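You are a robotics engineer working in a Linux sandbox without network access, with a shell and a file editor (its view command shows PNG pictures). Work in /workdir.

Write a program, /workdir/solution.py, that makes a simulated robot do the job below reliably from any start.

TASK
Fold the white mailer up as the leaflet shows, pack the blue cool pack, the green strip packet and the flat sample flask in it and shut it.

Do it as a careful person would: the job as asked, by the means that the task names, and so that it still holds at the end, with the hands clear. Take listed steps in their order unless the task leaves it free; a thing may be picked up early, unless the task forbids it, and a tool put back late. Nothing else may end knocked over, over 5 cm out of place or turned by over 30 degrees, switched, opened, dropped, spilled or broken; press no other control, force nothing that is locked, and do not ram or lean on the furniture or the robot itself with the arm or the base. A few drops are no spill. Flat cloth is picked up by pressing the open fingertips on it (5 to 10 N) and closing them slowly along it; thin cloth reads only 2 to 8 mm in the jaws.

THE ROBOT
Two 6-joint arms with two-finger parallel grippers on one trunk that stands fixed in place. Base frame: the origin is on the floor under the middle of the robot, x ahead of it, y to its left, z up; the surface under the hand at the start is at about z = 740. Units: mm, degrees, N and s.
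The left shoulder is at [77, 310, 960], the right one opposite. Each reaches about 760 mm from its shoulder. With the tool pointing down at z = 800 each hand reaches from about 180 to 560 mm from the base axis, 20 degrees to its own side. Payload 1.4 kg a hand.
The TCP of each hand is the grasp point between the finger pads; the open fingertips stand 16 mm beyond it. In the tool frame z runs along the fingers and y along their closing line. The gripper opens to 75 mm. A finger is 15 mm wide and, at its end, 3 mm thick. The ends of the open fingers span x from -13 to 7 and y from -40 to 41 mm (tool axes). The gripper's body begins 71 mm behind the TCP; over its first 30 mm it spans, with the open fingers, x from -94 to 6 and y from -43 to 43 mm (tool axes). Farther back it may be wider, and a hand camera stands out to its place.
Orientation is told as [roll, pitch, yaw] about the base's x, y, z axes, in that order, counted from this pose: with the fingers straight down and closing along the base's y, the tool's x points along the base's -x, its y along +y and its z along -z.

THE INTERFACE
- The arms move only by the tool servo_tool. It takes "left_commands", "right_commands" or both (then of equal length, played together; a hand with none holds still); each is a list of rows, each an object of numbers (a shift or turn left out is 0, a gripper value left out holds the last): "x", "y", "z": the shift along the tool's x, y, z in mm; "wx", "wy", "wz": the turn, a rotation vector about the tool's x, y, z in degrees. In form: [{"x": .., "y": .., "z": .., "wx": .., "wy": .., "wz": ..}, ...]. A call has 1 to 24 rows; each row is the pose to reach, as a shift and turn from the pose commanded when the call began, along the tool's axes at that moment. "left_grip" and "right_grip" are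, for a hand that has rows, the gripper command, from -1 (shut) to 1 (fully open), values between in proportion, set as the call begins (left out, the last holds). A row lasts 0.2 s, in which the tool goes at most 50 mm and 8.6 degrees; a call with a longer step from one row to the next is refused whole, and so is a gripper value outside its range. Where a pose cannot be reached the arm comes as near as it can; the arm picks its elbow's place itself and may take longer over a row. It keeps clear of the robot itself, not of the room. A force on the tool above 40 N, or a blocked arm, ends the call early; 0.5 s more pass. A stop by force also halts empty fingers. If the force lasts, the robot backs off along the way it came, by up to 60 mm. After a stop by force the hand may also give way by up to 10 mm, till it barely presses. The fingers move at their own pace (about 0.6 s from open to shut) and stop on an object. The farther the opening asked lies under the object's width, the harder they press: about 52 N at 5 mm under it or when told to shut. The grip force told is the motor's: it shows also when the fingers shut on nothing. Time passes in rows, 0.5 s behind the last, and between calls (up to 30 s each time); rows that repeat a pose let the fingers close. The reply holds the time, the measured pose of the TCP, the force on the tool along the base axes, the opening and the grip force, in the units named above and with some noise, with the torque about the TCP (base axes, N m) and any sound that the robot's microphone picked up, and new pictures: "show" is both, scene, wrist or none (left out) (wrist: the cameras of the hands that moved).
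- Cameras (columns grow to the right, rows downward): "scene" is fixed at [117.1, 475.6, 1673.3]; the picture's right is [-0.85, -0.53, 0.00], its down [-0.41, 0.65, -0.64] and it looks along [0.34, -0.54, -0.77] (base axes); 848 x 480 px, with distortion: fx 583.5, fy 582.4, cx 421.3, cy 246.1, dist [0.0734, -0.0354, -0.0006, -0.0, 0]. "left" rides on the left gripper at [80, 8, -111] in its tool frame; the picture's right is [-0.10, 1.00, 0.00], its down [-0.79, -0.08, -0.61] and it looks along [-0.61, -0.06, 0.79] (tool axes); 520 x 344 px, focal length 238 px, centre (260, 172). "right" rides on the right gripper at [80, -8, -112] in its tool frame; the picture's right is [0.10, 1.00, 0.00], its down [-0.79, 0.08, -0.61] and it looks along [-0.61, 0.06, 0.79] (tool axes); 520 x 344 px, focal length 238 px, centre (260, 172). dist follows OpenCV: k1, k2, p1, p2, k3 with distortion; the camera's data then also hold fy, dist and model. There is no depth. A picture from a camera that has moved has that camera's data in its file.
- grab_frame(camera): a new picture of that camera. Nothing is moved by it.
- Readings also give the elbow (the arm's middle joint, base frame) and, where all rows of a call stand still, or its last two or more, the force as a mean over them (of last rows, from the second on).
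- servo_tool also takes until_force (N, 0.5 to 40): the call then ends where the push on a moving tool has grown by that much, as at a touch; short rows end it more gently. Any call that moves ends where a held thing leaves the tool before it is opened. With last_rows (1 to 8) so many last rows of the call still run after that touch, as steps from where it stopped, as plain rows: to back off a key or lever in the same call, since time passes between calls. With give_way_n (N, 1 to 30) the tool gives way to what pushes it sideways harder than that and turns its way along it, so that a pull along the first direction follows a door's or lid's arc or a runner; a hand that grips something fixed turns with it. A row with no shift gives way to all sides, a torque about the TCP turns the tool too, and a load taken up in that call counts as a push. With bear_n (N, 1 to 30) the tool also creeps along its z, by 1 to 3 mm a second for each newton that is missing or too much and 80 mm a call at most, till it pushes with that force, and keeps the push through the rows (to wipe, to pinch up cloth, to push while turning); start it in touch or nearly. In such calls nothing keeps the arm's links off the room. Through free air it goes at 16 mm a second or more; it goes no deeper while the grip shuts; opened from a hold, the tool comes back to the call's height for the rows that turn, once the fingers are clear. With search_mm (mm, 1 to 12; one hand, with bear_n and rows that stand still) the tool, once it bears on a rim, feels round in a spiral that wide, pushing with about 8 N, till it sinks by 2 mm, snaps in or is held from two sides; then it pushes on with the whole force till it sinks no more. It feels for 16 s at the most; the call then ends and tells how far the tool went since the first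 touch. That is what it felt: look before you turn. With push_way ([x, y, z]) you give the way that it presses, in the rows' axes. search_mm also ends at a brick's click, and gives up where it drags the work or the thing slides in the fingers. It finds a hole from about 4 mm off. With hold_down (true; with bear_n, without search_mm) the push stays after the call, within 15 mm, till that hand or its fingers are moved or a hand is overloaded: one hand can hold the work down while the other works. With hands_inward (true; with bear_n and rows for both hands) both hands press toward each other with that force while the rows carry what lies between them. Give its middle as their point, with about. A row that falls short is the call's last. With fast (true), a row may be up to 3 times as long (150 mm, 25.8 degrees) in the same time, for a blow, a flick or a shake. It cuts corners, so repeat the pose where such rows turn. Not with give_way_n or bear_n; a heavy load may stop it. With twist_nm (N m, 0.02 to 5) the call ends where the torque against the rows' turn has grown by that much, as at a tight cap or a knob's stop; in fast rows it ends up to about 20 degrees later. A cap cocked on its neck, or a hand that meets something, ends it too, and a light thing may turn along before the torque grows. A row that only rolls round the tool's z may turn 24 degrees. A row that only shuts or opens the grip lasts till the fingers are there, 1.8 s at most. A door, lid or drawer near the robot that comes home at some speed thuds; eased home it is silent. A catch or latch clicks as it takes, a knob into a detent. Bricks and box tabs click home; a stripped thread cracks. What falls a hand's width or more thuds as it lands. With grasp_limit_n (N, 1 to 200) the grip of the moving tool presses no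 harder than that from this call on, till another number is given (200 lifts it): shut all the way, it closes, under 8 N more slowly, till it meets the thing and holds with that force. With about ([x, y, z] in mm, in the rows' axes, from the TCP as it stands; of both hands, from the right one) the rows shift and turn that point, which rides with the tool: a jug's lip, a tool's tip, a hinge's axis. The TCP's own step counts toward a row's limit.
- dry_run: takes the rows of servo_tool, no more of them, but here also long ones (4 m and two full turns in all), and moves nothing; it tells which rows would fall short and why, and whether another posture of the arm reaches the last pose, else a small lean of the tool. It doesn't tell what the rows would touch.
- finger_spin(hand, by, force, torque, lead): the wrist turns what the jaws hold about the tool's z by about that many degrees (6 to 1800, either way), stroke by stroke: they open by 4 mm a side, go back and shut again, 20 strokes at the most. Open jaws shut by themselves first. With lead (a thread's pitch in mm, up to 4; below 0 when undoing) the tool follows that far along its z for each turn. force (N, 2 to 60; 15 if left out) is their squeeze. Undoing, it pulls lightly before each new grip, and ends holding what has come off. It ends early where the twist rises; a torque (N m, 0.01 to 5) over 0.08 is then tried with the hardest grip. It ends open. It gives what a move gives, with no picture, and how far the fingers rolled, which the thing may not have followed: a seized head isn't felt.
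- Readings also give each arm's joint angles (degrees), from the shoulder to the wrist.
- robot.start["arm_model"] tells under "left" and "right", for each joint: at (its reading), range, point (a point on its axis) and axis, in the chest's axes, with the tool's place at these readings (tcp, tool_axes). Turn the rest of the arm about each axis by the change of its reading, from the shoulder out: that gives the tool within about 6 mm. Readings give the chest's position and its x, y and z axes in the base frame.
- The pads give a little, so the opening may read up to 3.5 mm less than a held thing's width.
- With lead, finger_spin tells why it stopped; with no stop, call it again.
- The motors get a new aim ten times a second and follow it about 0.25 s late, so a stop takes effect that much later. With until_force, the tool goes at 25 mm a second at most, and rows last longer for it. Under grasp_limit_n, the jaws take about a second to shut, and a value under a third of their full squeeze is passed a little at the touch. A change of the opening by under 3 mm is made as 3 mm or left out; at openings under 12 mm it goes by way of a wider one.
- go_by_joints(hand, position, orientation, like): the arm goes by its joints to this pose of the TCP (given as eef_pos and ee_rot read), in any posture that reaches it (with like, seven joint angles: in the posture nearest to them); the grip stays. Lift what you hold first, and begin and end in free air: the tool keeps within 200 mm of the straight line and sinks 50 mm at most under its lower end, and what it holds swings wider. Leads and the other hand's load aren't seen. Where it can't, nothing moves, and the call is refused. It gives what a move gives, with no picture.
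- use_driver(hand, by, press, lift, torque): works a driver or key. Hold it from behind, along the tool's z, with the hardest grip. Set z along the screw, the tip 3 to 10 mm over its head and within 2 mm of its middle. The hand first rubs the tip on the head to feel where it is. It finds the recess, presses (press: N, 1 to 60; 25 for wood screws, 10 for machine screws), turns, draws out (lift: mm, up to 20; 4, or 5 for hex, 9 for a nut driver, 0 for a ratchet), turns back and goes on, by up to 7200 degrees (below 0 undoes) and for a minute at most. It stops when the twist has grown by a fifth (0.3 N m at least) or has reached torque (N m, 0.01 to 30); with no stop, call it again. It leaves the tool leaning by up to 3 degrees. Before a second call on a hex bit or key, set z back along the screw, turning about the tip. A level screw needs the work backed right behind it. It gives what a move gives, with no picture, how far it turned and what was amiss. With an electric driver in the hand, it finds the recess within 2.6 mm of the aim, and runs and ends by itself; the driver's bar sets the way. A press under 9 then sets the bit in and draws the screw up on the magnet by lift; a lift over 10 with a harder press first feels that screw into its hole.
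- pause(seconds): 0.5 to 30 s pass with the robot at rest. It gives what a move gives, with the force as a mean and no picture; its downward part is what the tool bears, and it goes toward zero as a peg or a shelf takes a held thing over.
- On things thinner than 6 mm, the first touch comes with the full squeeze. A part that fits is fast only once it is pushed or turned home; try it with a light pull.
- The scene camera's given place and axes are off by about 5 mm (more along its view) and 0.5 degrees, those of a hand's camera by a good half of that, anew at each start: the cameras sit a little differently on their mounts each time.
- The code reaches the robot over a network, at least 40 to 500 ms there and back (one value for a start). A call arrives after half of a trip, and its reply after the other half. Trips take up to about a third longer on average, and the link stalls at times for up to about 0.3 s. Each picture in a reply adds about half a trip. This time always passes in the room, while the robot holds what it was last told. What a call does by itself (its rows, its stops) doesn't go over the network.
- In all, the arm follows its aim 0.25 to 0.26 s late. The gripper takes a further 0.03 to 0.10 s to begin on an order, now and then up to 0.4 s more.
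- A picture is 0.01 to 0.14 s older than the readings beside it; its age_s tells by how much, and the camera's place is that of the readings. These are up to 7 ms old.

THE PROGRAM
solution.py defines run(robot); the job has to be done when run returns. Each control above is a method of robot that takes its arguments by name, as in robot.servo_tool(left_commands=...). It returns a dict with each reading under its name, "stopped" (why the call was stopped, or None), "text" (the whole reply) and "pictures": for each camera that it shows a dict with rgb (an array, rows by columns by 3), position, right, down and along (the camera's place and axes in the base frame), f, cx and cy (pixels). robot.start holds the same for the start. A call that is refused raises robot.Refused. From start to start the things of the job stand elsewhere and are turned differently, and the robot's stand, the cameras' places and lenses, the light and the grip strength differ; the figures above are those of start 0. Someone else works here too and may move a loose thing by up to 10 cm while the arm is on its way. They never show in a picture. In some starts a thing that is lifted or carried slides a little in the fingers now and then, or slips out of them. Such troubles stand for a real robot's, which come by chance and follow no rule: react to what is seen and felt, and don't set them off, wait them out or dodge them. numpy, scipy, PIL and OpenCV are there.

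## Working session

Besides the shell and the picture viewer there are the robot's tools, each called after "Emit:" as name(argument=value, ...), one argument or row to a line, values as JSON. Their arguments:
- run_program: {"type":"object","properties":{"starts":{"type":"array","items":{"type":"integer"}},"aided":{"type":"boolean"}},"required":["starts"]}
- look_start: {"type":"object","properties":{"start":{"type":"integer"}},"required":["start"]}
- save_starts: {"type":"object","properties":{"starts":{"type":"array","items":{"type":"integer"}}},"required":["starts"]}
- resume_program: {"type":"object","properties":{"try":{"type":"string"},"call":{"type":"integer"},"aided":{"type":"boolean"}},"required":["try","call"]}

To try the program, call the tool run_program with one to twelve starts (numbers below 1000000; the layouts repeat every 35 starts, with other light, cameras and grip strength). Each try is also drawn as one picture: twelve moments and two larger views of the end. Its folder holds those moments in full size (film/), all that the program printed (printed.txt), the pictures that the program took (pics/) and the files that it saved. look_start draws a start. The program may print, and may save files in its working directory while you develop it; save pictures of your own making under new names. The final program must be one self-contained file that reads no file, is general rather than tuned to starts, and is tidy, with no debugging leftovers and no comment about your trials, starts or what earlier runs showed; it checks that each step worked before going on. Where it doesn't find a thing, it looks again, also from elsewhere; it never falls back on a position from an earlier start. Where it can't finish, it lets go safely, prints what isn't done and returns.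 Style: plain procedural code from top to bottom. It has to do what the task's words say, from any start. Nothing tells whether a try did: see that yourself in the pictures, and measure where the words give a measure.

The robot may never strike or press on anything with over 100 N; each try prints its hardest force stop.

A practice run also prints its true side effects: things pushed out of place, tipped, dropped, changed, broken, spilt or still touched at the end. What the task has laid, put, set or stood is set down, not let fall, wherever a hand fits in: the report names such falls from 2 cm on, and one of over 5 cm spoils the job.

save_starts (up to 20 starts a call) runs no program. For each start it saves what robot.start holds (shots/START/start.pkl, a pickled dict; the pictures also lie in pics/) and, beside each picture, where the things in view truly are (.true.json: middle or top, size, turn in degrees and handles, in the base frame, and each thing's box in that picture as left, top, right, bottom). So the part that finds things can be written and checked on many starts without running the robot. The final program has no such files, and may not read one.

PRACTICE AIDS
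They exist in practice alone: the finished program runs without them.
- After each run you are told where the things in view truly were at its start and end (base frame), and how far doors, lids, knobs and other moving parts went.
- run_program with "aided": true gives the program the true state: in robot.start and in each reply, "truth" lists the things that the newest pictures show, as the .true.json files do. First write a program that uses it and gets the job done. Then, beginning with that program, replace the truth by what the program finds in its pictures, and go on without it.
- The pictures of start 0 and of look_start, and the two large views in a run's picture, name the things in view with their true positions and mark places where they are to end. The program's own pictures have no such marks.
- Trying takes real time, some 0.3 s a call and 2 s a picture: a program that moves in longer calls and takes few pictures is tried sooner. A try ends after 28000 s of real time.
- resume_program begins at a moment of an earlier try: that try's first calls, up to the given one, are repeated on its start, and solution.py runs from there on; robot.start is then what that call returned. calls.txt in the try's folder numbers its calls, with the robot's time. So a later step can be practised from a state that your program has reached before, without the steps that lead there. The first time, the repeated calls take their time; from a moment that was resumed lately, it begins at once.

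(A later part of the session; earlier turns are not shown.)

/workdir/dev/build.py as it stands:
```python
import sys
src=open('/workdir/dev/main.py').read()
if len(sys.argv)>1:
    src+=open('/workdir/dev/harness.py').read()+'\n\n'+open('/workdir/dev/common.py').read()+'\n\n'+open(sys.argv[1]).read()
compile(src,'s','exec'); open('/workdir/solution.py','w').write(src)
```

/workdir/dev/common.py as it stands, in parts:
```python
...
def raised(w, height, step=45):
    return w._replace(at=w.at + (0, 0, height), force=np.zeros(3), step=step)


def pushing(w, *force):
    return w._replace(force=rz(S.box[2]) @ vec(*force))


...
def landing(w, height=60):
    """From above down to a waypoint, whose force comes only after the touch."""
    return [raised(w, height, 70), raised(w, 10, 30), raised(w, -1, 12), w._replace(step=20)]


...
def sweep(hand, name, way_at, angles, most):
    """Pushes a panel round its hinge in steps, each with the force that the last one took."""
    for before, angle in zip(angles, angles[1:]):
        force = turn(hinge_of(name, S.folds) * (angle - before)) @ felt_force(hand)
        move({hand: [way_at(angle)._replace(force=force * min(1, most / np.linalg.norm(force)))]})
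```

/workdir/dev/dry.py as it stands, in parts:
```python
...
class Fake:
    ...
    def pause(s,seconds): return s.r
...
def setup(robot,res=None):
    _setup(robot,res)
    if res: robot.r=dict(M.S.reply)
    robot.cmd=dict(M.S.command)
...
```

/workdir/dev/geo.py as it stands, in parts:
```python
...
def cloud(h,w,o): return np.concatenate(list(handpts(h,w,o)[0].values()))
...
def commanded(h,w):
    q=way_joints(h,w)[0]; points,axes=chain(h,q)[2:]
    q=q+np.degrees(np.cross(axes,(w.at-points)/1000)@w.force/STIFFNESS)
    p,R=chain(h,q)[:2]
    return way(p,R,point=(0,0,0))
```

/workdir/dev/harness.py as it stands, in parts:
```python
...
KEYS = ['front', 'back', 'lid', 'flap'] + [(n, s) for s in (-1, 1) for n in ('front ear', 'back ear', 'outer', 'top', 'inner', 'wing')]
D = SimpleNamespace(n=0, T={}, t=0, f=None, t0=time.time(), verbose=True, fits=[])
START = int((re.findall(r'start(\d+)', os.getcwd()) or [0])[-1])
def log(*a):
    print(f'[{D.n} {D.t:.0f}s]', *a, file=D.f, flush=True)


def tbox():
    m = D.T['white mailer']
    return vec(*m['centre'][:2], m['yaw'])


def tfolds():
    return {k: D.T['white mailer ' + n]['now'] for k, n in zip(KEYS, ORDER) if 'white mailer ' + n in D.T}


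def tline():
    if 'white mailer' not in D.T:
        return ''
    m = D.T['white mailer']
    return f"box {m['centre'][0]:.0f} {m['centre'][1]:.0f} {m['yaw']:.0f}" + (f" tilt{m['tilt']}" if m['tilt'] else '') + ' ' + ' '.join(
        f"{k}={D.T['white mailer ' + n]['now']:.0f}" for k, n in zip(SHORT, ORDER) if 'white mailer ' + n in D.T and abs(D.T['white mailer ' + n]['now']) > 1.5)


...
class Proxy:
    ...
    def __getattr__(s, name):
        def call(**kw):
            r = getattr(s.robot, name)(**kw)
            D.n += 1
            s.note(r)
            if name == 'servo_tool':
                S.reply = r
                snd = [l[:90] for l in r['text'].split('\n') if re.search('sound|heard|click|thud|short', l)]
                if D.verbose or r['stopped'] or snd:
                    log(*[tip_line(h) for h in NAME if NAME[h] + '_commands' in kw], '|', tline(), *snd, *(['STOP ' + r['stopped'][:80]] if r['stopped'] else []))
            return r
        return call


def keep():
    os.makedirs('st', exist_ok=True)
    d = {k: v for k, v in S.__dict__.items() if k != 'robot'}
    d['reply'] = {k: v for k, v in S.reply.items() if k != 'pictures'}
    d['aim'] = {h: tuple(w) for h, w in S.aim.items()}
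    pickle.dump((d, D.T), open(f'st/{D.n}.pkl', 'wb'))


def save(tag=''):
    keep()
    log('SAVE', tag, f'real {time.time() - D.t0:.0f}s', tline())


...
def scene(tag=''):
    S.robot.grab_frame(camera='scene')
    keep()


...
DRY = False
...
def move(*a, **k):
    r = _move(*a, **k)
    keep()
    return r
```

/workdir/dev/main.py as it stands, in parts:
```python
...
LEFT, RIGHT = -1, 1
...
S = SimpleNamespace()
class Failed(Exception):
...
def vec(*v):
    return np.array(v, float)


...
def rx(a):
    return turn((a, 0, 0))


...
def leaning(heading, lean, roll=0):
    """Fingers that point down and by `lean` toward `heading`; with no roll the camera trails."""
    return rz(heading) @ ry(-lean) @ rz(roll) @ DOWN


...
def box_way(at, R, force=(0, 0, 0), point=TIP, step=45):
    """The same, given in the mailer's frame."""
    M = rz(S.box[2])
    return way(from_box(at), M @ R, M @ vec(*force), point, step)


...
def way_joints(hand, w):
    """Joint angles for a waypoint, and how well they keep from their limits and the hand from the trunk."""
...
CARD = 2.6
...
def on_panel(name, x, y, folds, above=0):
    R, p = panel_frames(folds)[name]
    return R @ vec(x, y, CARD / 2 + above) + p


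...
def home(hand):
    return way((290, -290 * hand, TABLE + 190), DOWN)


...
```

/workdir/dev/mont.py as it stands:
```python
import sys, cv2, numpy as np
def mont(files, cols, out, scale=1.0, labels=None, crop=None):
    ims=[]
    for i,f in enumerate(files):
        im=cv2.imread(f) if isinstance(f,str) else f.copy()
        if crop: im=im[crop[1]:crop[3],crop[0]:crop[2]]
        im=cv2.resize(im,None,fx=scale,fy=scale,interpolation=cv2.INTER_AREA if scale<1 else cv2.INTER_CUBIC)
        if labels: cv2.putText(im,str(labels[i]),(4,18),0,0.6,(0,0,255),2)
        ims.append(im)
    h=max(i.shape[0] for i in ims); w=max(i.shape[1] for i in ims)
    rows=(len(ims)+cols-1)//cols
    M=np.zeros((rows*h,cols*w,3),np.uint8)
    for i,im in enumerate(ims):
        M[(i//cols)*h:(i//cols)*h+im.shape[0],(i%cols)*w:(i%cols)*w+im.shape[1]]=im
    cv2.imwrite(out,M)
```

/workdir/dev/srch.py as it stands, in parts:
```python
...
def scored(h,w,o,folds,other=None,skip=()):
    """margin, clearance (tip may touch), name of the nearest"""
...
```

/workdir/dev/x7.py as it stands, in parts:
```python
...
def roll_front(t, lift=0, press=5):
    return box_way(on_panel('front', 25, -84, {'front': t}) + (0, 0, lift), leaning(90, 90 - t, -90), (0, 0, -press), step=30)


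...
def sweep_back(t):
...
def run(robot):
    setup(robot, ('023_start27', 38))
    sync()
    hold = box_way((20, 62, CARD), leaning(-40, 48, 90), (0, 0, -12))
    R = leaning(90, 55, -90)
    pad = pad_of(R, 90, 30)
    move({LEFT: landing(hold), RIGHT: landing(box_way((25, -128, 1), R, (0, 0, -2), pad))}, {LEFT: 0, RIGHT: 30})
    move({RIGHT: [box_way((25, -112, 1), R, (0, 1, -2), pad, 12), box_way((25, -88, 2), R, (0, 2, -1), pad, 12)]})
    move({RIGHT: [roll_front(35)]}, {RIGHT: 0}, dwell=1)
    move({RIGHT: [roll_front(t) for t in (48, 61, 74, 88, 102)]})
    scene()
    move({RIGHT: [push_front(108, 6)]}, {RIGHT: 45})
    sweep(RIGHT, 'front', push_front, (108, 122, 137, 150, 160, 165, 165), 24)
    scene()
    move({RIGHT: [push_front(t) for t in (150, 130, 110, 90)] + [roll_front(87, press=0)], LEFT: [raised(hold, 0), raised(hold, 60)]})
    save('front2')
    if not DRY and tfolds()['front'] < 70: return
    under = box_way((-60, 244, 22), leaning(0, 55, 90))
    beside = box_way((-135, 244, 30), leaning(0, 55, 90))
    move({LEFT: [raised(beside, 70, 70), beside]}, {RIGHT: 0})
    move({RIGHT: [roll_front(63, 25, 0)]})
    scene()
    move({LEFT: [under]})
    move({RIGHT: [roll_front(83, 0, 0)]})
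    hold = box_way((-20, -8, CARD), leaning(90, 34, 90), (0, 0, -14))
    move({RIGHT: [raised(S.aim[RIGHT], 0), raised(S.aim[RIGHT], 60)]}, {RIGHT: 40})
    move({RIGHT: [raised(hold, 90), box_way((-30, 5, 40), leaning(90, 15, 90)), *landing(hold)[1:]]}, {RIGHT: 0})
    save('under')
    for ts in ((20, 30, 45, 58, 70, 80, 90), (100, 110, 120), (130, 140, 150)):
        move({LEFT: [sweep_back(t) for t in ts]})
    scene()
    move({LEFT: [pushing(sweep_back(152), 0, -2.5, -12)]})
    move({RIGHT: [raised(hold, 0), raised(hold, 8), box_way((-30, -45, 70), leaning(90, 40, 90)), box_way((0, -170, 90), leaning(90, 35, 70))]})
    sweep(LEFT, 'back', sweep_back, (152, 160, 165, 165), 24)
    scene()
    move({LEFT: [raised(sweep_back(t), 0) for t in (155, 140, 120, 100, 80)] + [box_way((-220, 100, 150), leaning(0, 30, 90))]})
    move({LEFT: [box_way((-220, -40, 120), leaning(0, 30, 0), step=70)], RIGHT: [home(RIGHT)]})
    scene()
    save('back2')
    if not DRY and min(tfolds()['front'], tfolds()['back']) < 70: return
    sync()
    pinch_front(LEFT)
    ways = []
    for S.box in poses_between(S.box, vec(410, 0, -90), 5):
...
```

```bash
cd /workdir; grep -E "^\[(39|4[0-4]) " runs/023_start27/log.txt runs/023_start62/log.txt | cut -c1-220; grep -E "^ *40\b" -A3 runs/028_start27/calls.txt | cut -c1-600; python - <<'E'
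import pickle
d,T=pickle.load(open('/workdir/runs/028_start27/st/40.pkl','rb'))
print(d['reply']['text'][:1500])
E
```

```text
runs/023_start27/log.txt:[39 52s] L aim[  0 -22   3] tip[ -2 -22   0] F[-2  1 18] w0 R aim[  25 -119   11] tip[  25 -120   11] F[ 2 -2  4] w25 | box 407 -4 -44 F=8
runs/023_start27/log.txt:[40 53s] R aim[  25 -107   11] tip[  28 -107   12] F[0 0 1] w25 | box 407 -4 -44 F=8
runs/023_start27/log.txt:[41 54s] R aim[ 25 -95  11] tip[ 29 -89  14] F[ 0 -3  0] w25 | box 407 -4 -44 F=16
runs/023_start27/log.txt:[42 55s] R aim[ 25 -89  34] tip[ 29 -82  37] F[ 0 -1 -6] w25 | box 407 -4 -44 F=35
runs/023_start27/log.txt:[43 56s] R aim[ 25 -76  50] tip[ 29 -78  42] F[ 1 -3 -7] w26 | box 407 -4 -44 F=43
runs/023_start27/log.txt:[44 58s] L aim[  0 -22  83] tip[  2 -20  82] F[ 0  0 -1] w0 R aim[  25 -140   80] tip[  25 -140   80] F[ 1  0 -1] w25 | box 405 -4 -45 F=18
runs/023_start27/log.txt:[44 58s] SAVE front2a real 145s box 405 -4 -45 F=18
runs/023_start62/log.txt:[39 56s] L aim[  0 -22   3] tip[  0 -23   1] F[-2  3 18] w0 R aim[  25 -119   11] tip[  24 -119   11] F[-1 -3  5] w25 | box 406 -3 -46 F=5
runs/023_start62/log.txt:[40 57s] R aim[  25 -107   11] tip[  26 -112   11] F[ 0 -5  4] w25 | box 406 -3 -46 F=5
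runs/023_start62/log.txt:[41 58s] R aim[ 25 -95  11] tip[ 28 -93  13] F[ 0 -3 -2] w25 | box 406 -2 -45 F=12
runs/023_start62/log.txt:[42 60s] R aim[ 25 -89  34] tip[ 28 -84  37] F[ 0 -1 -5] w25 | box 406 -2 -45 F=35
runs/023_start62/log.txt:[43 61s] R aim[ 25 -76  50] tip[ 29 -79  42] F[ 0 -5 -5] w26 | box 406 -2 -45 F=43
runs/023_start62/log.txt:[44 62s] L aim[  0 -22  83] tip[  1 -19  84] F[-1 -1 -2] w0 R aim[  25 -140   80] tip[  25 -141   78] F[ 0 -1 -1] w25 | box 405 -3 -46 F=18
runs/023_start62/log.txt:[44 62s] SAVE front2a real 155s box 405 -3 -46 F=18
40 53.3 s servo_tool
41 54.5 s servo_tool
42 56.2 s servo_tool
43 56.3 s grab_frame
t: 53.3
left_eef_pos: [463.9, 23.4, 763.6]
left_ee_rot: [-51.3, -2.0, 4.5]
left_ft_force: [-0.2, 0.0, 0.2]
left_ft_torque: [0.04, 0.0, -0.03]
left_width: 0.0
left_grip_force: 41.1
left_joint angles: [18.4, 56.2, 0.0, 90.7, 5.8, 44.7, 33.5]
left_elbow: [286.9, 224.8, 1106.9]
right_eef_pos: [344.9, -119.3, 759.4]
right_ee_rot: [53.7, 1.0, -45.6]
right_ft_force: [0.2, 0.7, 0.0]
right_ft_torque: [0.02, 0.03, 0.01]
right_width: 30.1
right_grip_force: 0.1
right_joint angles: [13.8, 41.9, 0.0, 157.4, -68.6, 65.2, 71.4]
right_elbow: [250.8, -252.9, 1156.1]
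right joints allow a turn about the tool's z of: [40.0, -170.0]
chest position: [-0.2, 0.1, 959.8]
chest axes: [[1.0, 0.0001, 0.0], [-0.0001, 1.0, 0.0], [0.0, 0.0, 1.0]]
stops so far: 1, the hardest at 40 N
stopped in row 4 (right hand): the force on the tool passed its limit at 40 N (the readings are from after the stop); the commanded pose is now the measured one
```

```bash
cd /workdir; ls runs/028_start27/film; cat runs/028_start27/printed.txt | head; python - <<'E'
import sys; sys.path.insert(0,'dev')
from mont import mont
import glob
f=sorted(glob.glob('runs/028_start27/film/*.png'))
mont(f[1:5],2,'dev/z.png',labels=[x.split('/')[-1] for x in f[1:5]])
import cv2; print(cv2.imread('dev/z.png').shape)
E
```

```text
00_0s.png
01_6s.png
02_11s.png
03_23s.png
04_29s.png
05_37s.png
06_43s.png
07_48s.png
08_53s.png
09_62s.png
10_63s.png
11_64s.png
(800, 1280, 3)
```

View /workdir/dev/z.png

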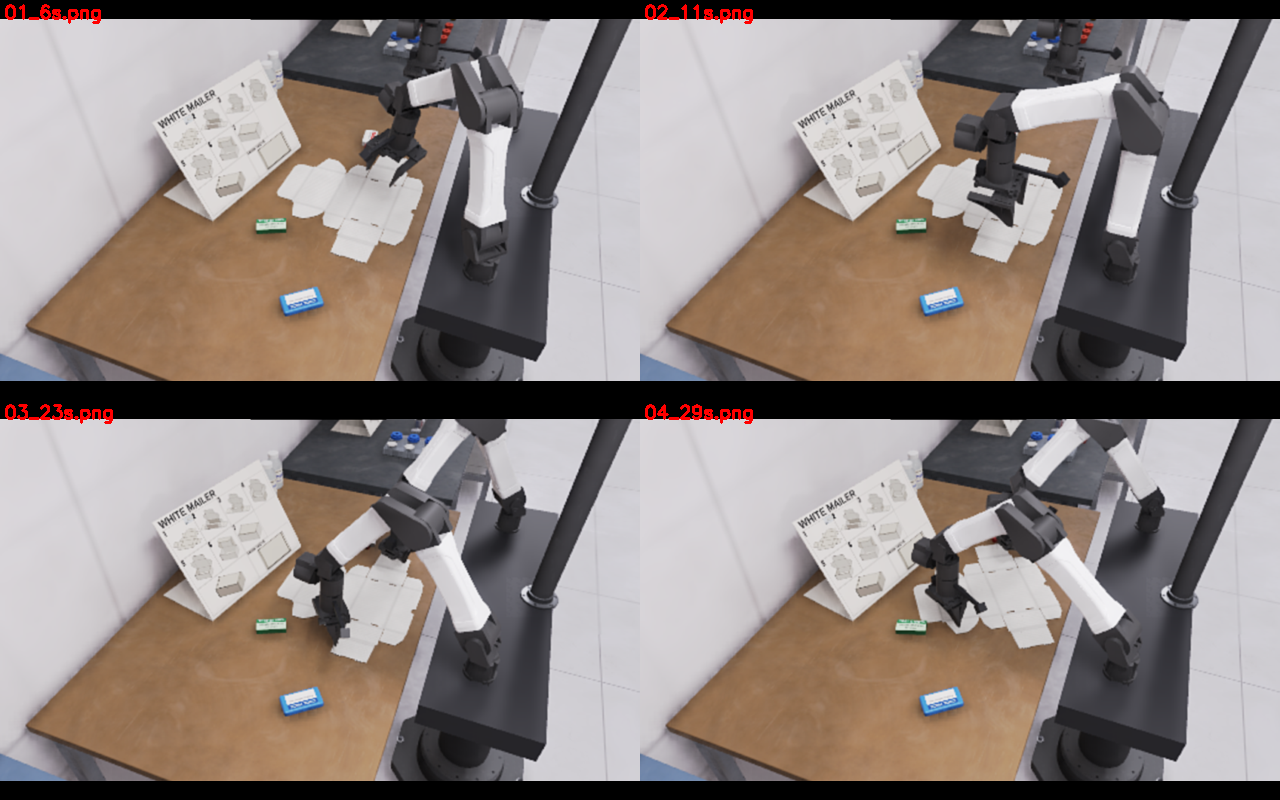

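View /workdir/runs/028_start27/film/08_53s.png

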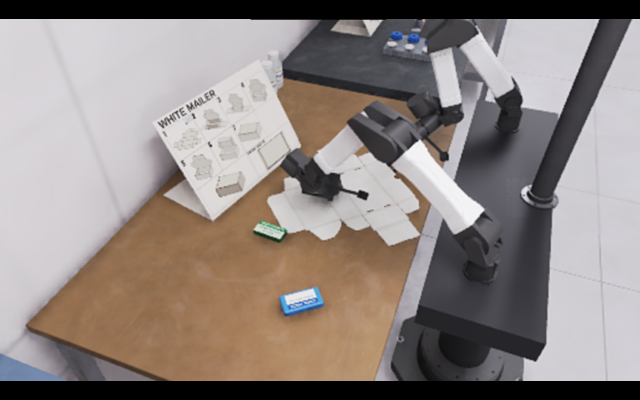

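```bash
cd /workdir/dev; python - <<'E'
s=open('x7.py').read()
s=s.replace("""    move({RIGHT: [box_way((25, -112, 1), R, (0, 1, -2), pad, 12), box_way((25, -88, 2), R, (0, 2, -1), pad, 12)]})
""","""    move({RIGHT: [box_way((25, -114, 1), R, (0, 2, -2), pad, 12), box_way((25, -104, 2), R, (0, 3, -.5), pad, 12)]})
    move({RIGHT: [box_way((25, -98, 22), R, (0, 1.5, 1.5), pad, 12)]})
    move({RIGHT: [box_way((25, -83, 10), R, (0, 2, 0), pad, 12)]})
""")
open('x7.py','w').write(s)
s=open('harness.py').read()
s=s.replace("    keep()\n    return r\n","    keep()\n    if not r and D.strict:\n        scene()\n        raise Failed('stopped')\n    return r\n").replace("verbose=True,","verbose=True, strict=True,")
open('harness.py','w').write(s)
E
python build.py x7.py && python dry.py
```

```text
call 39 {'right': (4, 9, array([ 14.,  43., 158., -69.,  65.,  70.]))} gap (999,)
call 67 {} gap (21, 1, 'body')
sim time 118.20000000000002 calls 144
```

Emit:
resume_program(
  try="023_start27",
  call=38,
  aided=true,
)

```text
start 27: the program ran to its end; ended at 67 s after 16 calls; force stops 0; side effects: kit box front is still touched; picture: runs/029_start27/film.png
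truly, at the start (base frame, mm): white mailer middle [361.0, 37.0, 741.0], turned -91.0 degrees; blue cool pack middle [421.0, 439.0, 748.0], turned 39.0 degrees; white mailer inside top [365.0, 37.0, 743.0], turned -91.0 degrees; green strip packet middle [592.0, 240.0, 748.0], turned -155.0 degrees; flat sample flask middle [461.0, -242.0, 750.0], turned 96.0 degrees; white mailer left inner wall middle [364.0, 236.0, 741.0], turned to 0.0 degrees (shut 90.0, open 0.0); white mailer right outer wall middle [359.0, -93.0, 741.0], turned to -0.0 degrees (shut 90.0, open 0.0); white mailer right front ear middle [275.0, -80.0, 741.0], turned to -0.0 degrees (shut 90.0, open 0.0); white mailer right wall top middle [359.0, -128.0, 741.0], turned to 0.0 degrees (shut 90.0, open 0.0); white mailer left wall top middle [363.0, 202.0, 741.0], turned to 0.0 degrees (shut 90.0, open 0.0); white mailer right inner wall middle [358.0, -162.0, 741.0], turned to 0.0 degrees (shut 90.0, open 0.0); white mailer left outer wall middle [363.0, 167.0, 741.0], turned to -0.0 degrees (shut 90.0, open 0.0); white mailer right back ear middle [443.0, -83.0, 741.0], turned to 0.0 degrees (shut 90.0, open 0.0); white mailer front wall middle [276.0, 38.0, 741.0], turned to 0.0 degrees (shut 90.0, open 0.0); white mailer left front ear middle [278.0, 157.0, 741.0], turned to -0.0 degrees (shut 90.0, open 0.0); white mailer left back ear middle [447.0, 155.0, 741.0], turned to 0.0 degrees (shut 90.0, open 0.0)
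truly, at the end (base frame, mm): white mailer middle [429.0, 17.0, 742.0], turned -41.0 degrees; blue cool pack middle [421.0, 439.0, 748.0], turned 39.0 degrees; white mailer inside top [431.0, 20.0, 743.0], turned -41.0 degrees; green strip packet middle [594.0, 281.0, 748.0], turned 150.0 degrees; white mailer front wall middle [384.0, -35.0, 769.0], turned to 63.1 degrees (shut 90.0, open 0.0); white mailer back wall middle [484.0, 82.0, 742.0], turned to -0.2 degrees (shut 90.0, open 0.0); white mailer right front ear middle [474.0, -112.0, 768.0], turned to -1.0 degrees (shut 90.0, open 0.0); white mailer right back ear middle [574.0, 3.0, 742.0], turned to 0.1 degrees (shut 90.0, open 0.0); white mailer right outer wall middle [527.0, -68.0, 742.0], turned to 0.0 degrees (shut 90.0, open 0.0); white mailer left front ear middle [294.0, 42.0, 768.0], turned to -1.0 degrees (shut 90.0, open 0.0); white mailer lid middle [539.0, 145.0, 742.0], turned to 0.0 degrees (shut 90.0, open 0.0); white mailer left back ear middle [393.0, 158.0, 742.0], turned to 0.1 degrees (shut 90.0, open 0.0); white mailer left outer wall middle [330.0, 101.0, 742.0], turned to -0.0 degrees (shut 90.0, open 0.0); white mailer right lid wing middle [623.0, 74.0, 742.0], turned to 0.0 degrees (shut 90.0, open 0.0); white mailer left lid wing middle [456.0, 217.0, 742.0], turned to 0.1 degrees (shut 90.0, open 0.0); white mailer right inner wall middle [580.0, -113.0, 742.0], turned to 0.0 degrees (shut 90.0, open 0.0)
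truly, parts that move: white mailer left inner wall turns from 90 (shut) to 0 (open) degrees: 0 at the start, 0 to 0 on the way, 0 at the end; white mailer right outer wall turns from 90 (shut) to 0 (open) degrees: -0 at the start, -0 to 1.5 on the way, 0 at the end; white mailer right front ear turns from 90 (shut) to 0 (open) degrees: -0 at the start, -3.5 to 0.2 on the way, -1 at the end; white mailer right wall top turns from 90 (shut) to 0 (open) degrees: 0 at the start, 0 to 0 on the way, -0 at the end; white mailer left wall top turns from 90 (shut) to 0 (open) degrees: 0 at the start, 0 to 0 on the way, -0 at the end; white mailer right inner wall turns from 90 (shut) to 0 (open) degrees: 0 at the start, 0 to 0 on the way, 0 at the end; white mailer left outer wall turns from 90 (shut) to 0 (open) degrees: -0 at the start, -0 to 1.5 on the way, -0 at the end; white mailer right back ear turns from 90 (shut) to 0 (open) degrees: 0 at the start, 0 to 0.1 on the way, 0.1 at the end
```

```bash
cd /workdir; cat runs/029_start27/log.txt; ls runs/029_start27/pics
```

```text
[39 52s] L aim[20 62  3] tip[17 62 -4] f[  0   0 -11] w0 R aim[  25 -119   13] tip[  26 -120   13] f[ 0  0 -2] w30 | box 407 -4 -44 F=8
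[40 53s] R aim[ 25 -95  14] tip[ 30 -88  19] f[0 1 0] w30 | box 407 -4 -44 tilt2 F=11 B=2
[41 55s] R aim[ 25 -89  34] tip[ 30 -79  42] f[ 0 -1  2] w30 | box 407 -3 -44 tilt8 F=15 B=8
[42 56s] R aim[ 25 -74  22] tip[ 27 -70  27] f[0 1 0] w30 | box 407 -4 -44 tilt6 F=15 B=6
[43 56s] R aim[ 25 -79  19] tip[ 27 -74  20] f[ 0 -2 -4] w2 | box 406 -4 -45 tilt5 F=28 B=5
[44 58s] R aim[ 25 -48  31] tip[ 29 -47  27] f[-1  0 -4] w2 | box 406 -5 -44 F=100
[46 59s] R aim[ 25 -21  44] tip[ 24 -22  43] f[0 6 0] w45 | box 407 -5 -44 tilt10 F=88 B=10
[47 60s] R aim[ 25 -10  45] tip[ 23 -22  39] f[ 0  8 -1] w45 | box 407 -5 -44 tilt7 F=90 B=7
[48 61s] R aim[25  0 44] tip[ 24 -17  31] f[ 0  9 -2] w45 | box 411 -1 -44 F=98
[49 62s] R aim[25  9 38] tip[25 -1 32] f[ 0  9 -4] w45 | box 421 6 -42 F=110
[50 63s] R aim[25 13 30] tip[25 11 28] f[ 0  8 -6] w45 | box 423 8 -41 F=134
[51 64s] R aim[25 14 26] tip[25 12 27] f[-1  9 -7] w45 | box 423 8 -41 F=135
[52 64s] R aim[25 14 26] tip[25 12 27] f[-1  9 -8] w45 | box 423 8 -41 F=137 lfe=-3 rfe=-3
[54 67s] L aim[20 62 63] tip[17 64 61] f[ 1 -1  0] w0 R aim[ 25 -56  31] tip[ 22 -53  30] f[ 0 -1  1] w45 | box 429 17 -41 F=63
[54 67s] SAVE front2 real 61s box 429 17 -41 F=63
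056_scene.json
056_scene.png
065_scene.json
065_scene.png
```

```bash
cd /workdir/dev; cat > g7.py <<'E'
from srch import *
exec(open('common.py').read())
def roll(t,c,x,r=26): return box_way(on_panel('front',x,-54-r,{'front':t}),rx(90-t)@leaning(0,c,0),(0,0,-np.interp(t,(130,155),(5,12))))
for box in ((415,5,-42),(370,5,-42),(440,5,-42),(415,5,-52)):
  S.box=vec(*box)
  for c,x in ((15,-25),(25,-25),(35,-25)):
    print(box,c,x,' '.join('%d:%.0f/%.0f%s(%d,%d)'%(t,*scored(LEFT,roll(t,c,x),3,{},skip=('front',)),way_joints(LEFT,roll(t,c,x))[0][3],way_joints(LEFT,commanded(LEFT,roll(t,c,x)))[1]) for t in (55,90,130,155,165)))
E
python g7.py
```

```text
(415, 5, -42) 15 -25 55:9/33table(43,7) 90:27/38table(30,25) 130:46/32table(32,45) 155:22/7table(47,32) 165:14/-13table(65,18)
(415, 5, -42) 25 -25 55:8/32table(22,5) 90:22/37table(12,19) 130:40/31table(10,37) 155:21/4table(12,31) 165:12/-15table(11,22)
(415, 5, -42) 35 -25 55:8/31table(0,4) 90:19/36table(-5,14) 130:33/30table(-12,29) 155:24/0table(-23,32) 165:16/-17table(-37,23)
(370, 5, -42) 15 -25 55:-4/0reach(44,-7) 90:12/38table(26,10) 130:32/32table(22,30) 155:22/7table(32,32) 165:13/-13table(44,23)
(370, 5, -42) 25 -25 55:-7/0reach(25,-9) 90:7/37table(9,4) 130:25/31table(1,22) 155:22/4table(-2,27) 165:13/-15table(-7,22)
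(370, 5, -42) 35 -25 55:-7/0reach(4,-5) 90:4/36table(-8,0) 130:18/30table(-21,14) 155:25/0table(-36,18) 165:17/-17table(-52,20)
(440, 5, -42) 15 -25 55:17/33table(43,15) 90:35/38table(33,33) 130:40/32table(38,40) 155:18/7table(57,19) 165:4/-13table(80,4)
(440, 5, -42) 25 -25 55:16/32table(21,13) 90:31/37table(15,27) 130:46/31table(15,45) 155:21/4table(20,31) 165:12/-15table(22,22)
(440, 5, -42) 35 -25 55:16/31table(0,12) 90:27/36table(-3,22) 130:42/30table(-7,37) 155:23/0table(-16,31) 165:15/-17table(-29,22)
(415, 5, -52) 15 -25 55:10/33table(28,7) 90:31/38table(29,29) 130:38/32table(46,39) 155:6/7table(81,8) 165:-23/0reach(109,-14)
(415, 5, -52) 25 -25 55:10/32table(7,7) 90:27/37table(11,23) 130:43/31table(25,45) 155:21/4table(47,30) 165:13/-15table(68,17)
(415, 5, -52) 35 -25 55:11/31table(-13,8) 90:24/36table(-6,19) 130:41/30table(2,37) 155:19/0table(10,28) 165:10/-17table(13,21)
```

```bash
cd /workdir/dev; cat > x8.py <<'E'
def sync():
    if not DRY:
        S.box = tbox(); S.folds.update(tfolds())


def roll(t, press=5):
    return box_way(on_panel('front', -25, -84, {'front': t}), rx(90 - t) @ leaning(0, 20, 0), (0, 0, -press), step=40)


def run(robot):
    setup(robot, ('029_start27', 44))
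    R = leaning(90, 40, -90)
    move({RIGHT: [box_way(on_panel('front', 25, -84, {'front': t}), leaning(90, 90 - t, -90)) for t in (75, 50)], LEFT: [S.aim[LEFT], raised(S.aim[LEFT], 0), raised(S.aim[LEFT], 80)]})
    w = S.aim[RIGHT]
    move({RIGHT: [w._replace(at=w.at - w.R[:, 2] * 50), home(RIGHT)]}, {RIGHT: 40})
    sync()
    w = roll(60, 0)
    move({LEFT: [raised(roll(90), 90), w._replace(at=w.at - w.R[:, 2] * 55), w]}, {LEFT: 50})
    rest = 60
    for top, wait in ((135, 0), (135, 12), (147, 0), (147, 8), (160, 0)):
        move({LEFT: [roll(rest)]}, {LEFT: 0}, dwell=1)
        move({LEFT: [roll(t, np.interp(t, (130, 155), (5, 11))) for t in np.linspace(rest, top, 7)[1:]]})
        if wait:
            S.robot.pause(seconds=wait); log('waited', tline())
        rest = 70
        move({LEFT: [roll(t, 2) for t in np.linspace(top, 95, 5)[1:]]})
        move({LEFT: [roll(75, 0)]}, {LEFT: 45}, dwell=1)
    scene()
    save('front2')
E
python build.py x8.py && python dry.py
```

```text
call 47 {'left': (1, 7, array([ 69.,  41.,  90.,  37., 124.,  15.]))} gap (999,)
call 48 {'left': (4, 2, array([ 64.,  48.,  92.,  27., 120.,  10.]))} gap (999,)
sim time 36.1 calls 70
```

Emit:
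resume_program(
  try="029_start27",
  call=44,
  aided=true,
)

```text
start 27: the program ran to its end; ended at 113 s after 26 calls; force stops 0; side effects: none; picture: runs/030_start27/film.png
truly, at the start (base frame, mm): white mailer middle [361.0, 37.0, 741.0], turned -91.0 degrees; blue cool pack middle [421.0, 439.0, 748.0], turned 39.0 degrees; white mailer inside top [365.0, 37.0, 743.0], turned -91.0 degrees; green strip packet middle [592.0, 240.0, 748.0], turned -155.0 degrees; flat sample flask middle [461.0, -242.0, 750.0], turned 96.0 degrees; white mailer left inner wall middle [364.0, 236.0, 741.0], turned to 0.0 degrees (shut 90.0, open 0.0); white mailer right outer wall middle [359.0, -93.0, 741.0], turned to -0.0 degrees (shut 90.0, open 0.0); white mailer right front ear middle [275.0, -80.0, 741.0], turned to -0.0 degrees (shut 90.0, open 0.0); white mailer right wall top middle [359.0, -128.0, 741.0], turned to 0.0 degrees (shut 90.0, open 0.0); white mailer left wall top middle [363.0, 202.0, 741.0], turned to 0.0 degrees (shut 90.0, open 0.0); white mailer right inner wall middle [358.0, -162.0, 741.0], turned to 0.0 degrees (shut 90.0, open 0.0); white mailer left outer wall middle [363.0, 167.0, 741.0], turned to -0.0 degrees (shut 90.0, open 0.0); white mailer right back ear middle [443.0, -83.0, 741.0], turned to 0.0 degrees (shut 90.0, open 0.0); white mailer front wall middle [276.0, 38.0, 741.0], turned to 0.0 degrees (shut 90.0, open 0.0); white mailer left front ear middle [278.0, 157.0, 741.0], turned to -0.0 degrees (shut 90.0, open 0.0); white mailer left back ear middle [447.0, 155.0, 741.0], turned to 0.0 degrees (shut 90.0, open 0.0)
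truly, at the end (base frame, mm): white mailer middle [403.0, -9.0, 742.0], turned -47.0 degrees; blue cool pack middle [421.0, 439.0, 748.0], turned 39.0 degrees; white mailer inside top [406.0, -7.0, 743.0], turned -47.0 degrees; green strip packet middle [585.0, 261.0, 748.0], turned 176.0 degrees; flat sample flask middle [488.0, -258.0, 750.0], turned 63.0 degrees; white mailer front wall middle [363.0, -48.0, 773.0], turned to 86.9 degrees (shut 90.0, open 0.0); white mailer left front ear middle [279.0, 36.0, 771.0], turned to -8.4 degrees (shut 90.0, open 0.0); white mailer left outer wall middle [314.0, 85.0, 742.0], turned to 0.5 degrees (shut 90.0, open 0.0); white mailer right front ear middle [442.0, -136.0, 771.0], turned to -8.4 degrees (shut 90.0, open 0.0); white mailer back wall middle [465.0, 50.0, 742.0], turned to -0.0 degrees (shut 90.0, open 0.0); white mailer left wall top middle [290.0, 111.0, 742.0], turned to -0.0 degrees (shut 90.0, open 0.0); white mailer right outer wall middle [492.0, -104.0, 742.0], turned to 0.7 degrees (shut 90.0, open 0.0); white mailer left back ear middle [383.0, 135.0, 742.0], turned to 0.3 degrees (shut 90.0, open 0.0); white mailer left inner wall middle [266.0, 135.0, 742.0], turned to 0.0 degrees (shut 90.0, open 0.0); white mailer right wall top middle [516.0, -129.0, 742.0], turned to -0.0 degrees (shut 90.0, open 0.0); white mailer right back ear middle [546.0, -38.0, 742.0], turned to 0.7 degrees (shut 90.0, open 0.0)
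truly, parts that move: white mailer left inner wall turns from 90 (shut) to 0 (open) degrees: 0 at the start, 0 to 0 on the way, 0 at the end; white mailer right outer wall turns from 90 (shut) to 0 (open) degrees: -0 at the start, -0 to 1.6 on the way, 0.7 at the end; white mailer right front ear turns from 90 (shut) to 0 (open) degrees: -0 at the start, -20.4 to 0.2 on the way, -8.4 at the end; white mailer right wall top turns from 90 (shut) to 0 (open) degrees: 0 at the start, 0 to 0 on the way, -0 at the end; white mailer left wall top turns from 90 (shut) to 0 (open) degrees: 0 at the start, -0.1 to 0 on the way, -0 at the end; white mailer right inner wall turns from 90 (shut) to 0 (open) degrees: 0 at the start, 0 to 0 on the way, 0 at the end; white mailer left outer wall turns from 90 (shut) to 0 (open) degrees: -0 at the start, -0 to 1.7 on the way, 0.5 at the end; white mailer right back ear turns from 90 (shut) to 0 (open) degrees: 0 at the start, 0 to 0.7 on the way, 0.7 at the end
```

```bash
cd /workdir; cat runs/030_start27/log.txt; ls runs/030_start27/pics
```

```text
[45 60s] L aim[20 62 83] tip[22 65 86] f[ 0 -1 -1] w0 R aim[ 25 -73  24] tip[ 26 -74  22] f[0 0 1] w2 | box 401 -10 -45 F=50
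[46 62s] R aim[ 115 -287  190] tip[ 116 -289  190] f[0 0 0] w40 | box 401 -10 -45 F=49
[47 64s] L aim[-25 -69  27] tip[-29 -68  24] f[0 0 0] w51 | box 401 -10 -45 F=49
[48 66s] L aim[-25 -69  27] tip[-32 -65  19] f[ 0 -1 -3] w2 | box 403 -11 -46 F=58
[49 67s] L aim[-25 -33  23] tip[-33 -32  13] f[ 1  0 -5] w2 | box 408 -5 -46 F=133
[50 69s] L aim[-25 -51  31] tip[-32 -49  23] f[0 0 0] w2 | box 404 -9 -47 F=94
[51 70s] L aim[-25 -62  30] tip[-25 -62  32] f[ 0  0 -1] w44 | box 405 -8 -47 F=66
[52 71s] L aim[-25 -64  29] tip[-29 -62  27] f[ 0  0 -5] w2 | box 403 -9 -47 F=69
[53 72s] L aim[-25 -33  23] tip[-30 -33  17] f[ 1  0 -5] w2 | box 403 -8 -46 F=134
[54 85s] waited box 403 -8 -46 F=134
[55 86s] L aim[-25 -51  31] tip[-28 -49  29] f[ 0  0 -2] w2 | box 404 -9 -46 F=95
[56 88s] L aim[-25 -62  30] tip[-26 -62  32] f[ 0  0 -1] w45 | box 404 -9 -46 F=80
[57 88s] L aim[-25 -64  29] tip[-31 -64  23] f[ 0  0 -4] w2 | box 400 -12 -47 F=70
[58 90s] L aim[-25 -29  18] tip[-29 -32  15] f[ 0  0 -9] w3 | box 407 -11 -46 tilt3 F=141 B=3 lfe=-4 rfe=-4
[59 92s] L aim[-25 -51  31] tip[-29 -49  26] f[ 0  0 -1] w2 | box 404 -10 -47 F=94
[60 93s] L aim[-25 -62  30] tip[-26 -63  32] f[ 0  0 -1] w45 | box 404 -10 -47 F=81
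[61 94s] L aim[-25 -64  29] tip[-28 -65  27] f[ 0  0 -5] w2 | box 401 -12 -47 F=70
[62 96s] L aim[-25 -29  18] tip[-29 -31  17] f[ 1  0 -9] w3 | box 403 -11 -46 tilt3 F=141 B=3 lfe=-5 rfe=-5
[63 104s] waited box 404 -11 -46 F=145 lfe=-20 rfe=-20
[64 106s] L aim[-25 -51  31] tip[-28 -50  30] f[ 0  0 -2] w2 | box 403 -11 -47 F=95 lfe=-8 rfe=-8
[65 107s] L aim[-25 -62  30] tip[-27 -62  30] f[0 0 0] w44 | box 403 -11 -47 F=86 lfe=-8 rfe=-8
[66 108s] L aim[-25 -64  29] tip[-33 -64  20] f[ 0  0 -3] w2 | box 400 -13 -47 F=70 lfe=-8 rfe=-8
[67 110s] L aim[-25 -26  12] tip[-25 -29  18] f[  0   0 -12] w3 | box 414 -12 -45 tilt8 F=147 B=8 lfe=-16 lO=2 rfe=-16 rO=2
[68 112s] L aim[-25 -51  31] tip[-32 -50  22] f[0 0 0] w2 | box 403 -9 -47 F=94 lfe=-8 rfe=-8
[69 113s] L aim[-25 -62  30] tip[-25 -64  31] f[0 0 0] w45 | box 403 -9 -47 F=87 lfe=-8 rfe=-8
[70 113s] SAVE front2 real 221s box 403 -9 -47 F=87 lfe=-8 rfe=-8
090_scene.json
090_scene.png
```

```bash
cd /workdir/dev
python - <<'E'
s=open('x7.py').read()
a=s.index("    setup(robot,"); b=s.index("    under = box_way")
s=s[:a]+'''    setup(robot, ('030_start27', 70))
    sync()
    w = S.aim[LEFT]
    move({LEFT: [w._replace(at=w.at - w.R[:, 2] * 55), box_way((-150, 0, 110), leaning(0, 30, 30))]})
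'''+s[b:]
s=s.replace("""    move({LEFT: [raised(beside, 70, 70), beside]}, {RIGHT: 0})
""","""    w = roll_front(87, 0, 0)
    move({LEFT: [raised(beside, 70, 70), beside], RIGHT: [raised(w, 70, 70), w]}, {LEFT: 0, RIGHT: 45})
    move({}, {RIGHT: 0})
""")
s=s.replace("pushing(sweep_back(152), 0, -2.5, -12)","pushing(sweep_back(147), 0, -2.5, -9)")
s=s.replace("sweep(LEFT, 'back', sweep_back, (152, 160, 165, 165), 24)","sweep(LEFT, 'back', sweep_back, (147, 147, 147), 14)\n    S.robot.pause(seconds=11)")
s=s.replace("for t in (155, 140, 120, 100, 80)] + [box_way((-220, 100","for t in (140, 120, 100, 80)] + [box_way((-220, 100")
open('x9.py','w').write(s)
E
python build.py x9.py && python dry.py
```

```text
call 85 {} gap (19, 2, 'body')
sim time 100.7 calls 162
```

Emit:
resume_program(
  try="030_start27",
  call=70,
  aided=true,
)

```text
start 27: the program crashed; ended at 127 s after 10 calls; force stops 1, the hardest at 40 N; side effects: kit box front is still touched; picture: runs/031_start27/film.png
truly, at the start (base frame, mm): white mailer middle [361.0, 37.0, 741.0], turned -91.0 degrees; blue cool pack middle [421.0, 439.0, 748.0], turned 39.0 degrees; white mailer inside top [365.0, 37.0, 743.0], turned -91.0 degrees; green strip packet middle [592.0, 240.0, 748.0], turned -155.0 degrees; flat sample flask middle [461.0, -242.0, 750.0], turned 96.0 degrees; white mailer left inner wall middle [364.0, 236.0, 741.0], turned to 0.0 degrees (shut 90.0, open 0.0); white mailer right outer wall middle [359.0, -93.0, 741.0], turned to -0.0 degrees (shut 90.0, open 0.0); white mailer right front ear middle [275.0, -80.0, 741.0], turned to -0.0 degrees (shut 90.0, open 0.0); white mailer right wall top middle [359.0, -128.0, 741.0], turned to 0.0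 degrees (shut 90.0, open 0.0); white mailer left wall top middle [363.0, 202.0, 741.0], turned to 0.0 degrees (shut 90.0, open 0.0); white mailer right inner wall middle [358.0, -162.0, 741.0], turned to 0.0 degrees (shut 90.0, open 0.0); white mailer left outer wall middle [363.0, 167.0, 741.0], turned to -0.0 degrees (shut 90.0, open 0.0); white mailer right back ear middle [443.0, -83.0, 741.0], turned to 0.0 degrees (shut 90.0, open 0.0); white mailer front wall middle [276.0, 38.0, 741.0], turned to 0.0 degrees (shut 90.0, open 0.0); white mailer left front ear middle [278.0, 157.0, 741.0], turned to -0.0 degrees (shut 90.0, open 0.0); white mailer left back ear middle [447.0, 155.0, 741.0], turned to 0.0 degrees (shut 90.0, open 0.0)
truly, at the end (base frame, mm): white mailer middle [411.0, -9.0, 742.0], turned -48.0 degrees; blue cool pack middle [421.0, 439.0, 748.0], turned 39.0 degrees; white mailer inside top [414.0, -7.0, 743.0], turned -48.0 degrees; green strip packet middle [585.0, 261.0, 748.0], turned 176.0 degrees; flat sample flask middle [488.0, -258.0, 750.0], turned 63.0 degrees; white mailer front wall middle [360.0, -54.0, 770.0], turned to 64.2 degrees (shut 90.0, open 0.0); white mailer tuck flap middle [597.0, 157.0, 741.0], turned to 0.1 degrees (shut 90.0, open 0.0); white mailer left lid wing middle [463.0, 186.0, 742.0], turned to 0.5 degrees (shut 90.0, open 0.0); white mailer lid middle [537.0, 104.0, 742.0], turned to -0.0 degrees (shut 90.0, open 0.0); white mailer back wall middle [475.0, 48.0, 742.0], turned to -0.2 degrees (shut 90.0, open 0.0); white mailer left front ear middle [279.0, 32.0, 767.0], turned to -8.4 degrees (shut 90.0, open 0.0); white mailer left outer wall middle [324.0, 87.0, 742.0], turned to 0.2 degrees (shut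 90.0, open 0.0); white mailer right front ear middle [438.0, -144.0, 767.0], turned to -8.4 degrees (shut 90.0, open 0.0); white mailer right outer wall middle [498.0, -106.0, 742.0], turned to 0.1 degrees (shut 90.0, open 0.0); white mailer left back ear middle [394.0, 135.0, 742.0], turned to 0.5 degrees (shut 90.0, open 0.0); white mailer left wall top middle [301.0, 113.0, 742.0], turned to -0.0 degrees (shut 90.0, open 0.0)
truly, parts that move: white mailer left inner wall turns from 90 (shut) to 0 (open) degrees: 0 at the start, 0 to 0 on the way, 0 at the end; white mailer right outer wall turns from 90 (shut) to 0 (open) degrees: -0 at the start, -0 to 1.6 on the way, 0.1 at the end; white mailer right front ear turns from 90 (shut) to 0 (open) degrees: -0 at the start, -20.4 to 0.2 on the way, -8.4 at the end; white mailer right wall top turns from 90 (shut) to 0 (open) degrees: 0 at the start, 0 to 0 on the way, -0 at the end; white mailer left wall top turns from 90 (shut) to 0 (open) degrees: 0 at the start, -0.1 to 0 on the way, -0 at the end; white mailer right inner wall turns from 90 (shut) to 0 (open) degrees: 0 at the start, 0 to 0 on the way, 0 at the end; white mailer left outer wall turns from 90 (shut) to 0 (open) degrees: -0 at the start, -0 to 1.7 on the way, 0.2 at the end; white mailer right back ear turns from 90 (shut) to 0 (open) degrees: 0 at the start, 0 to 0.7 on the way, 0.7 at the end
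Traceback (most recent call last):
  File "solution.py", line 960, in run
    move({RIGHT: [raised(hold, 90), box_way((-30, 5, 40), leaning(90, 15, 90)), *landing(hold)[1:]]}, {RIGHT: 0})
    ~~~~^^^^^^^^^^^^^^^^^^^^^^^^^^^^^^^^^^^^^^^^^^^^^^^^^^^^^^^^^^^^^^^^^^^^^^^^^^^^^^^^^^^^^^^^^^^^^^^^^^^^^^^^^
  File "solution.py", line 763, in move
    raise Failed('stopped')
<run_path>.Failed: stopped
```

```bash
cd /workdir; cat runs/031_start27/log.txt; ls runs/031_start27/pics
```

```text
[71 115s] L aim[-150    0  110] tip[-148    2  110] f[-1  0  1] w45 | box 403 -9 -47 F=87 lfe=-8 rfe=-8
[72 117s] L aim[-135  244   30] tip[-136  246   31] f[1 0 0] w0 R aim[ 25 -56  31] tip[ 24 -54  32] f[0 0 0] w45 | box 403 -9 -47 F=87 lfe=-8 rfe=-8
[73 118s] R aim[ 25 -56  31] tip[ 23 -54  31] f[0 0 0] w2 | box 403 -11 -48 F=86 lfe=-8 rfe=-8
[74 119s] R aim[ 25 -68  53] tip[ 27 -69  49] f[ 0 -1  1] w2 | box 403 -18 -49 tilt4 F=60 lfe=-8 rfe=-8
[76 120s] L aim[-60 244  22] tip[-59 245  26] f[ 0  0 -1] w0 | box 403 -18 -49 tilt4 F=60 lfe=-8 rfe=-8
[77 121s] R aim[ 25 -58  31] tip[ 26 -57  32] f[0 0 0] w2 | box 405 -14 -49 F=82 lfe=-8 rfe=-8
[78 123s] R aim[ 25 -58  91] tip[ 24 -56  90] f[0 0 0] w40 | box 405 -14 -49 F=82 lfe=-8 rfe=-8
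[79 127s] R aim[-20  -8   3] tip[-20  -6   8] f[  0   1 -16] w0 | box 411 -9 -48 F=64 lfe=-8 rfe=-8 STOP stopped in row 20 (right hand): the force on the tool passed its limit at 40 N (
092_scene.json
092_scene.png
098_scene.json
098_scene.png
104_scene.json
104_scene.png
```

```bash
cd /workdir/dev
python - <<'E'
s=open('x9.py').read()
s=s.replace("roll_front(63, 25, 0)","roll_front(63, 5, 0), roll_front(40, 12, 0)")
s=s.replace("box_way((-20, -8, CARD), leaning(90, 34, 90), (0, 0, -14))","box_way((-20, -7, CARD), leaning(90, 18, 90), (0, 0, -13))")
s=s.replace("move({RIGHT: [raised(hold, 90), box_way((-30, 5, 40), leaning(90, 15, 90)), *landing(hold)[1:]]}, {RIGHT: 0})","move({RIGHT: [box_way((-20, -30, 90), leaning(90, 18, 90), step=70), box_way((-20, -12, 40), leaning(90, 14, 90)), *landing(hold)[1:]]}, {RIGHT: 0})")
s=s.replace("""    for ts in ((20, 30, 45, 58, 70, 80, 90), (100, 110, 120), (130, 140, 150)):
        move({LEFT: [sweep_back(t) for t in ts]})
""","""    if not DRY and tfolds()['back'] < 2: return
    for ts in ((20, 30, 45, 58, 70, 80, 90), (100, 110, 120)):
        move({LEFT: [sweep_back(t) for t in ts]})
    move({LEFT: [sweep_back(t) for t in (130, 140)], RIGHT: [pushing(hold, 0, 3, -13)]})
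""")
s=s.replace("pushing(sweep_back(147), 0, -2.5, -9)","pushing(sweep_back(142), 0, -4, -10)")
s=s.replace("move({RIGHT: [raised(hold, 0), raised(hold, 8), box_way((-30, -45, 70), leaning(90, 40, 90)), box_way((0, -170, 90), leaning(90, 35, 70))]})","move({RIGHT: [raised(hold, 0), box_way((-20, -35, 70), leaning(90, 35, 90)), box_way((0, -170, 90), leaning(90, 35, 70))]})")
s=s.replace("(147, 147, 147), 14)","(142, 146, 146), 14)")
open('x9.py','w').write(s)
E
python build.py x9.py && python dry.py
```

```text
call 81 {} gap (11, 2, 'f+')
call 82 {} gap (5, 1, 'body')
call 84 {} gap (10, 1, 'body')
call 85 {} gap (4, 1, 'body')
sim time 100.7 calls 162
```

```bash
cd /workdir/dev; cat > g7.py <<'E'
from srch import *
exec(open('common.py').read())
S.box=vec(408,-10,-47)
out=[]
for xr,rr in ((0,90),(25,90),(0,-90),(25,-90)):
    hold=box_way((xr,-7,CARD),leaning(90,18,rr),(0,2,-13)); T=cKDTree(cloud(RIGHT,commanded(RIGHT,hold),0)); T0=cKDTree(cloud(RIGHT,hold,0))
    print(xr,rr,way_joints(RIGHT,hold)[1],scored(RIGHT,hold,0,{'front':86}))
    for dx in (-35,):
      for hd,ln,ro in itertools.product((-30,-45,-60,-75),(40,50,60),(30,60,90,120)):
        g=[];m=[]
        for t,f in ((120,rx(120)@vec(0,0,6)),(138,rx(138)@vec(0,0,10)),(140,vec(0,-4,-10))):
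            w=box_way(on_panel('back',xr+dx,54+55,{'back':t},-5),leaning(hd,ln,ro),f); c=commanded(LEFT,w)
            m.append(min(way_joints(LEFT,w)[1],way_joints(LEFT,c)[1],83-way_joints(LEFT,w)[0][3]))
            if m[-1]<3: break
            g.append(T.query(cloud(LEFT,c,0)[::3])[0].min())
        else:
            s=scored(LEFT,box_way(on_panel('back',xr+dx,54+55,{'back':120},-5),leaning(hd,ln,ro)),0,{'back':120,'lid':-15})
            out.append((round(min(g)),xr,rr,dx,hd,ln,ro,round(min(m)),round(s[1]),s[2]))
for o in sorted(out,reverse=True)[:25]: print(o)
E
python g7.py
```

```text
0 90 30.625971773153665 (np.float64(30.625971773153665), np.float64(5.912015493839065), 'front')
25 90 27.125465089723576 (np.float64(27.125465089723576), np.float64(5.9120154938390606), 'front')
0 -90 37.60955872439955 (np.float64(37.60955872439955), np.float64(5.9120154938390606), 'front')
25 -90 40.97657618826386 (np.float64(40.97657618826386), np.float64(5.912015493839054), 'front')
(50, 0, -90, -35, -30, 60, 90, 23, 13, 'back')
(49, 0, -90, -35, -45, 60, 120, 30, 13, 'back')
(49, 0, -90, -35, -45, 60, 90, 30, 13, 'back')
(49, 0, -90, -35, -45, 50, 120, 36, 13, 'back')
(49, 0, -90, -35, -45, 50, 90, 34, 13, 'back')
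(49, 0, -90, -35, -60, 60, 120, 28, 14, 'back')
(48, 25, -90, -35, -30, 60, 90, 28, 0, 'Lwing')
(48, 0, -90, -35, -60, 50, 120, 38, 14, 'back')
(47, 25, -90, -35, -45, 60, 120, 31, 13, 'back')
(47, 0, -90, -35, -45, 60, 60, 30, 13, 'back')
(47, 0, -90, -35, -60, 60, 90, 28, 14, 'back')
(47, 0, -90, -35, -60, 40, 120, 40, 13, 'back')
(46, 25, -90, -35, -45, 60, 90, 31, 13, 'back')
(46, 25, -90, -35, -45, 50, 90, 40, 13, 'back')
(46, 25, -90, -35, -60, 60, 120, 28, 14, 'back')
(46, 0, -90, -35, -30, 60, 120, 28, 13, 'back')
(46, 0, -90, -35, -30, 60, 60, 22, 13, 'back')
(46, 0, -90, -35, -45, 60, 30, 30, 14, 'back')
(46, 0, -90, -35, -45, 50, 60, 34, 13, 'back')
(46, 0, -90, -35, -45, 40, 90, 35, 13, 'back')
(46, 0, -90, -35, -60, 50, 90, 37, 14, 'back')
(45, 25, -90, -35, -45, 50, 120, 40, 13, 'back')
(45, 25, -90, -35, -45, 40, 90, 40, 13, 'back')
(45, 25, -90, -35, -60, 50, 120, 35, 14, 'back')
(45, 0, -90, -35, -30, 50, 90, 24, 10, 'Lwing')
```

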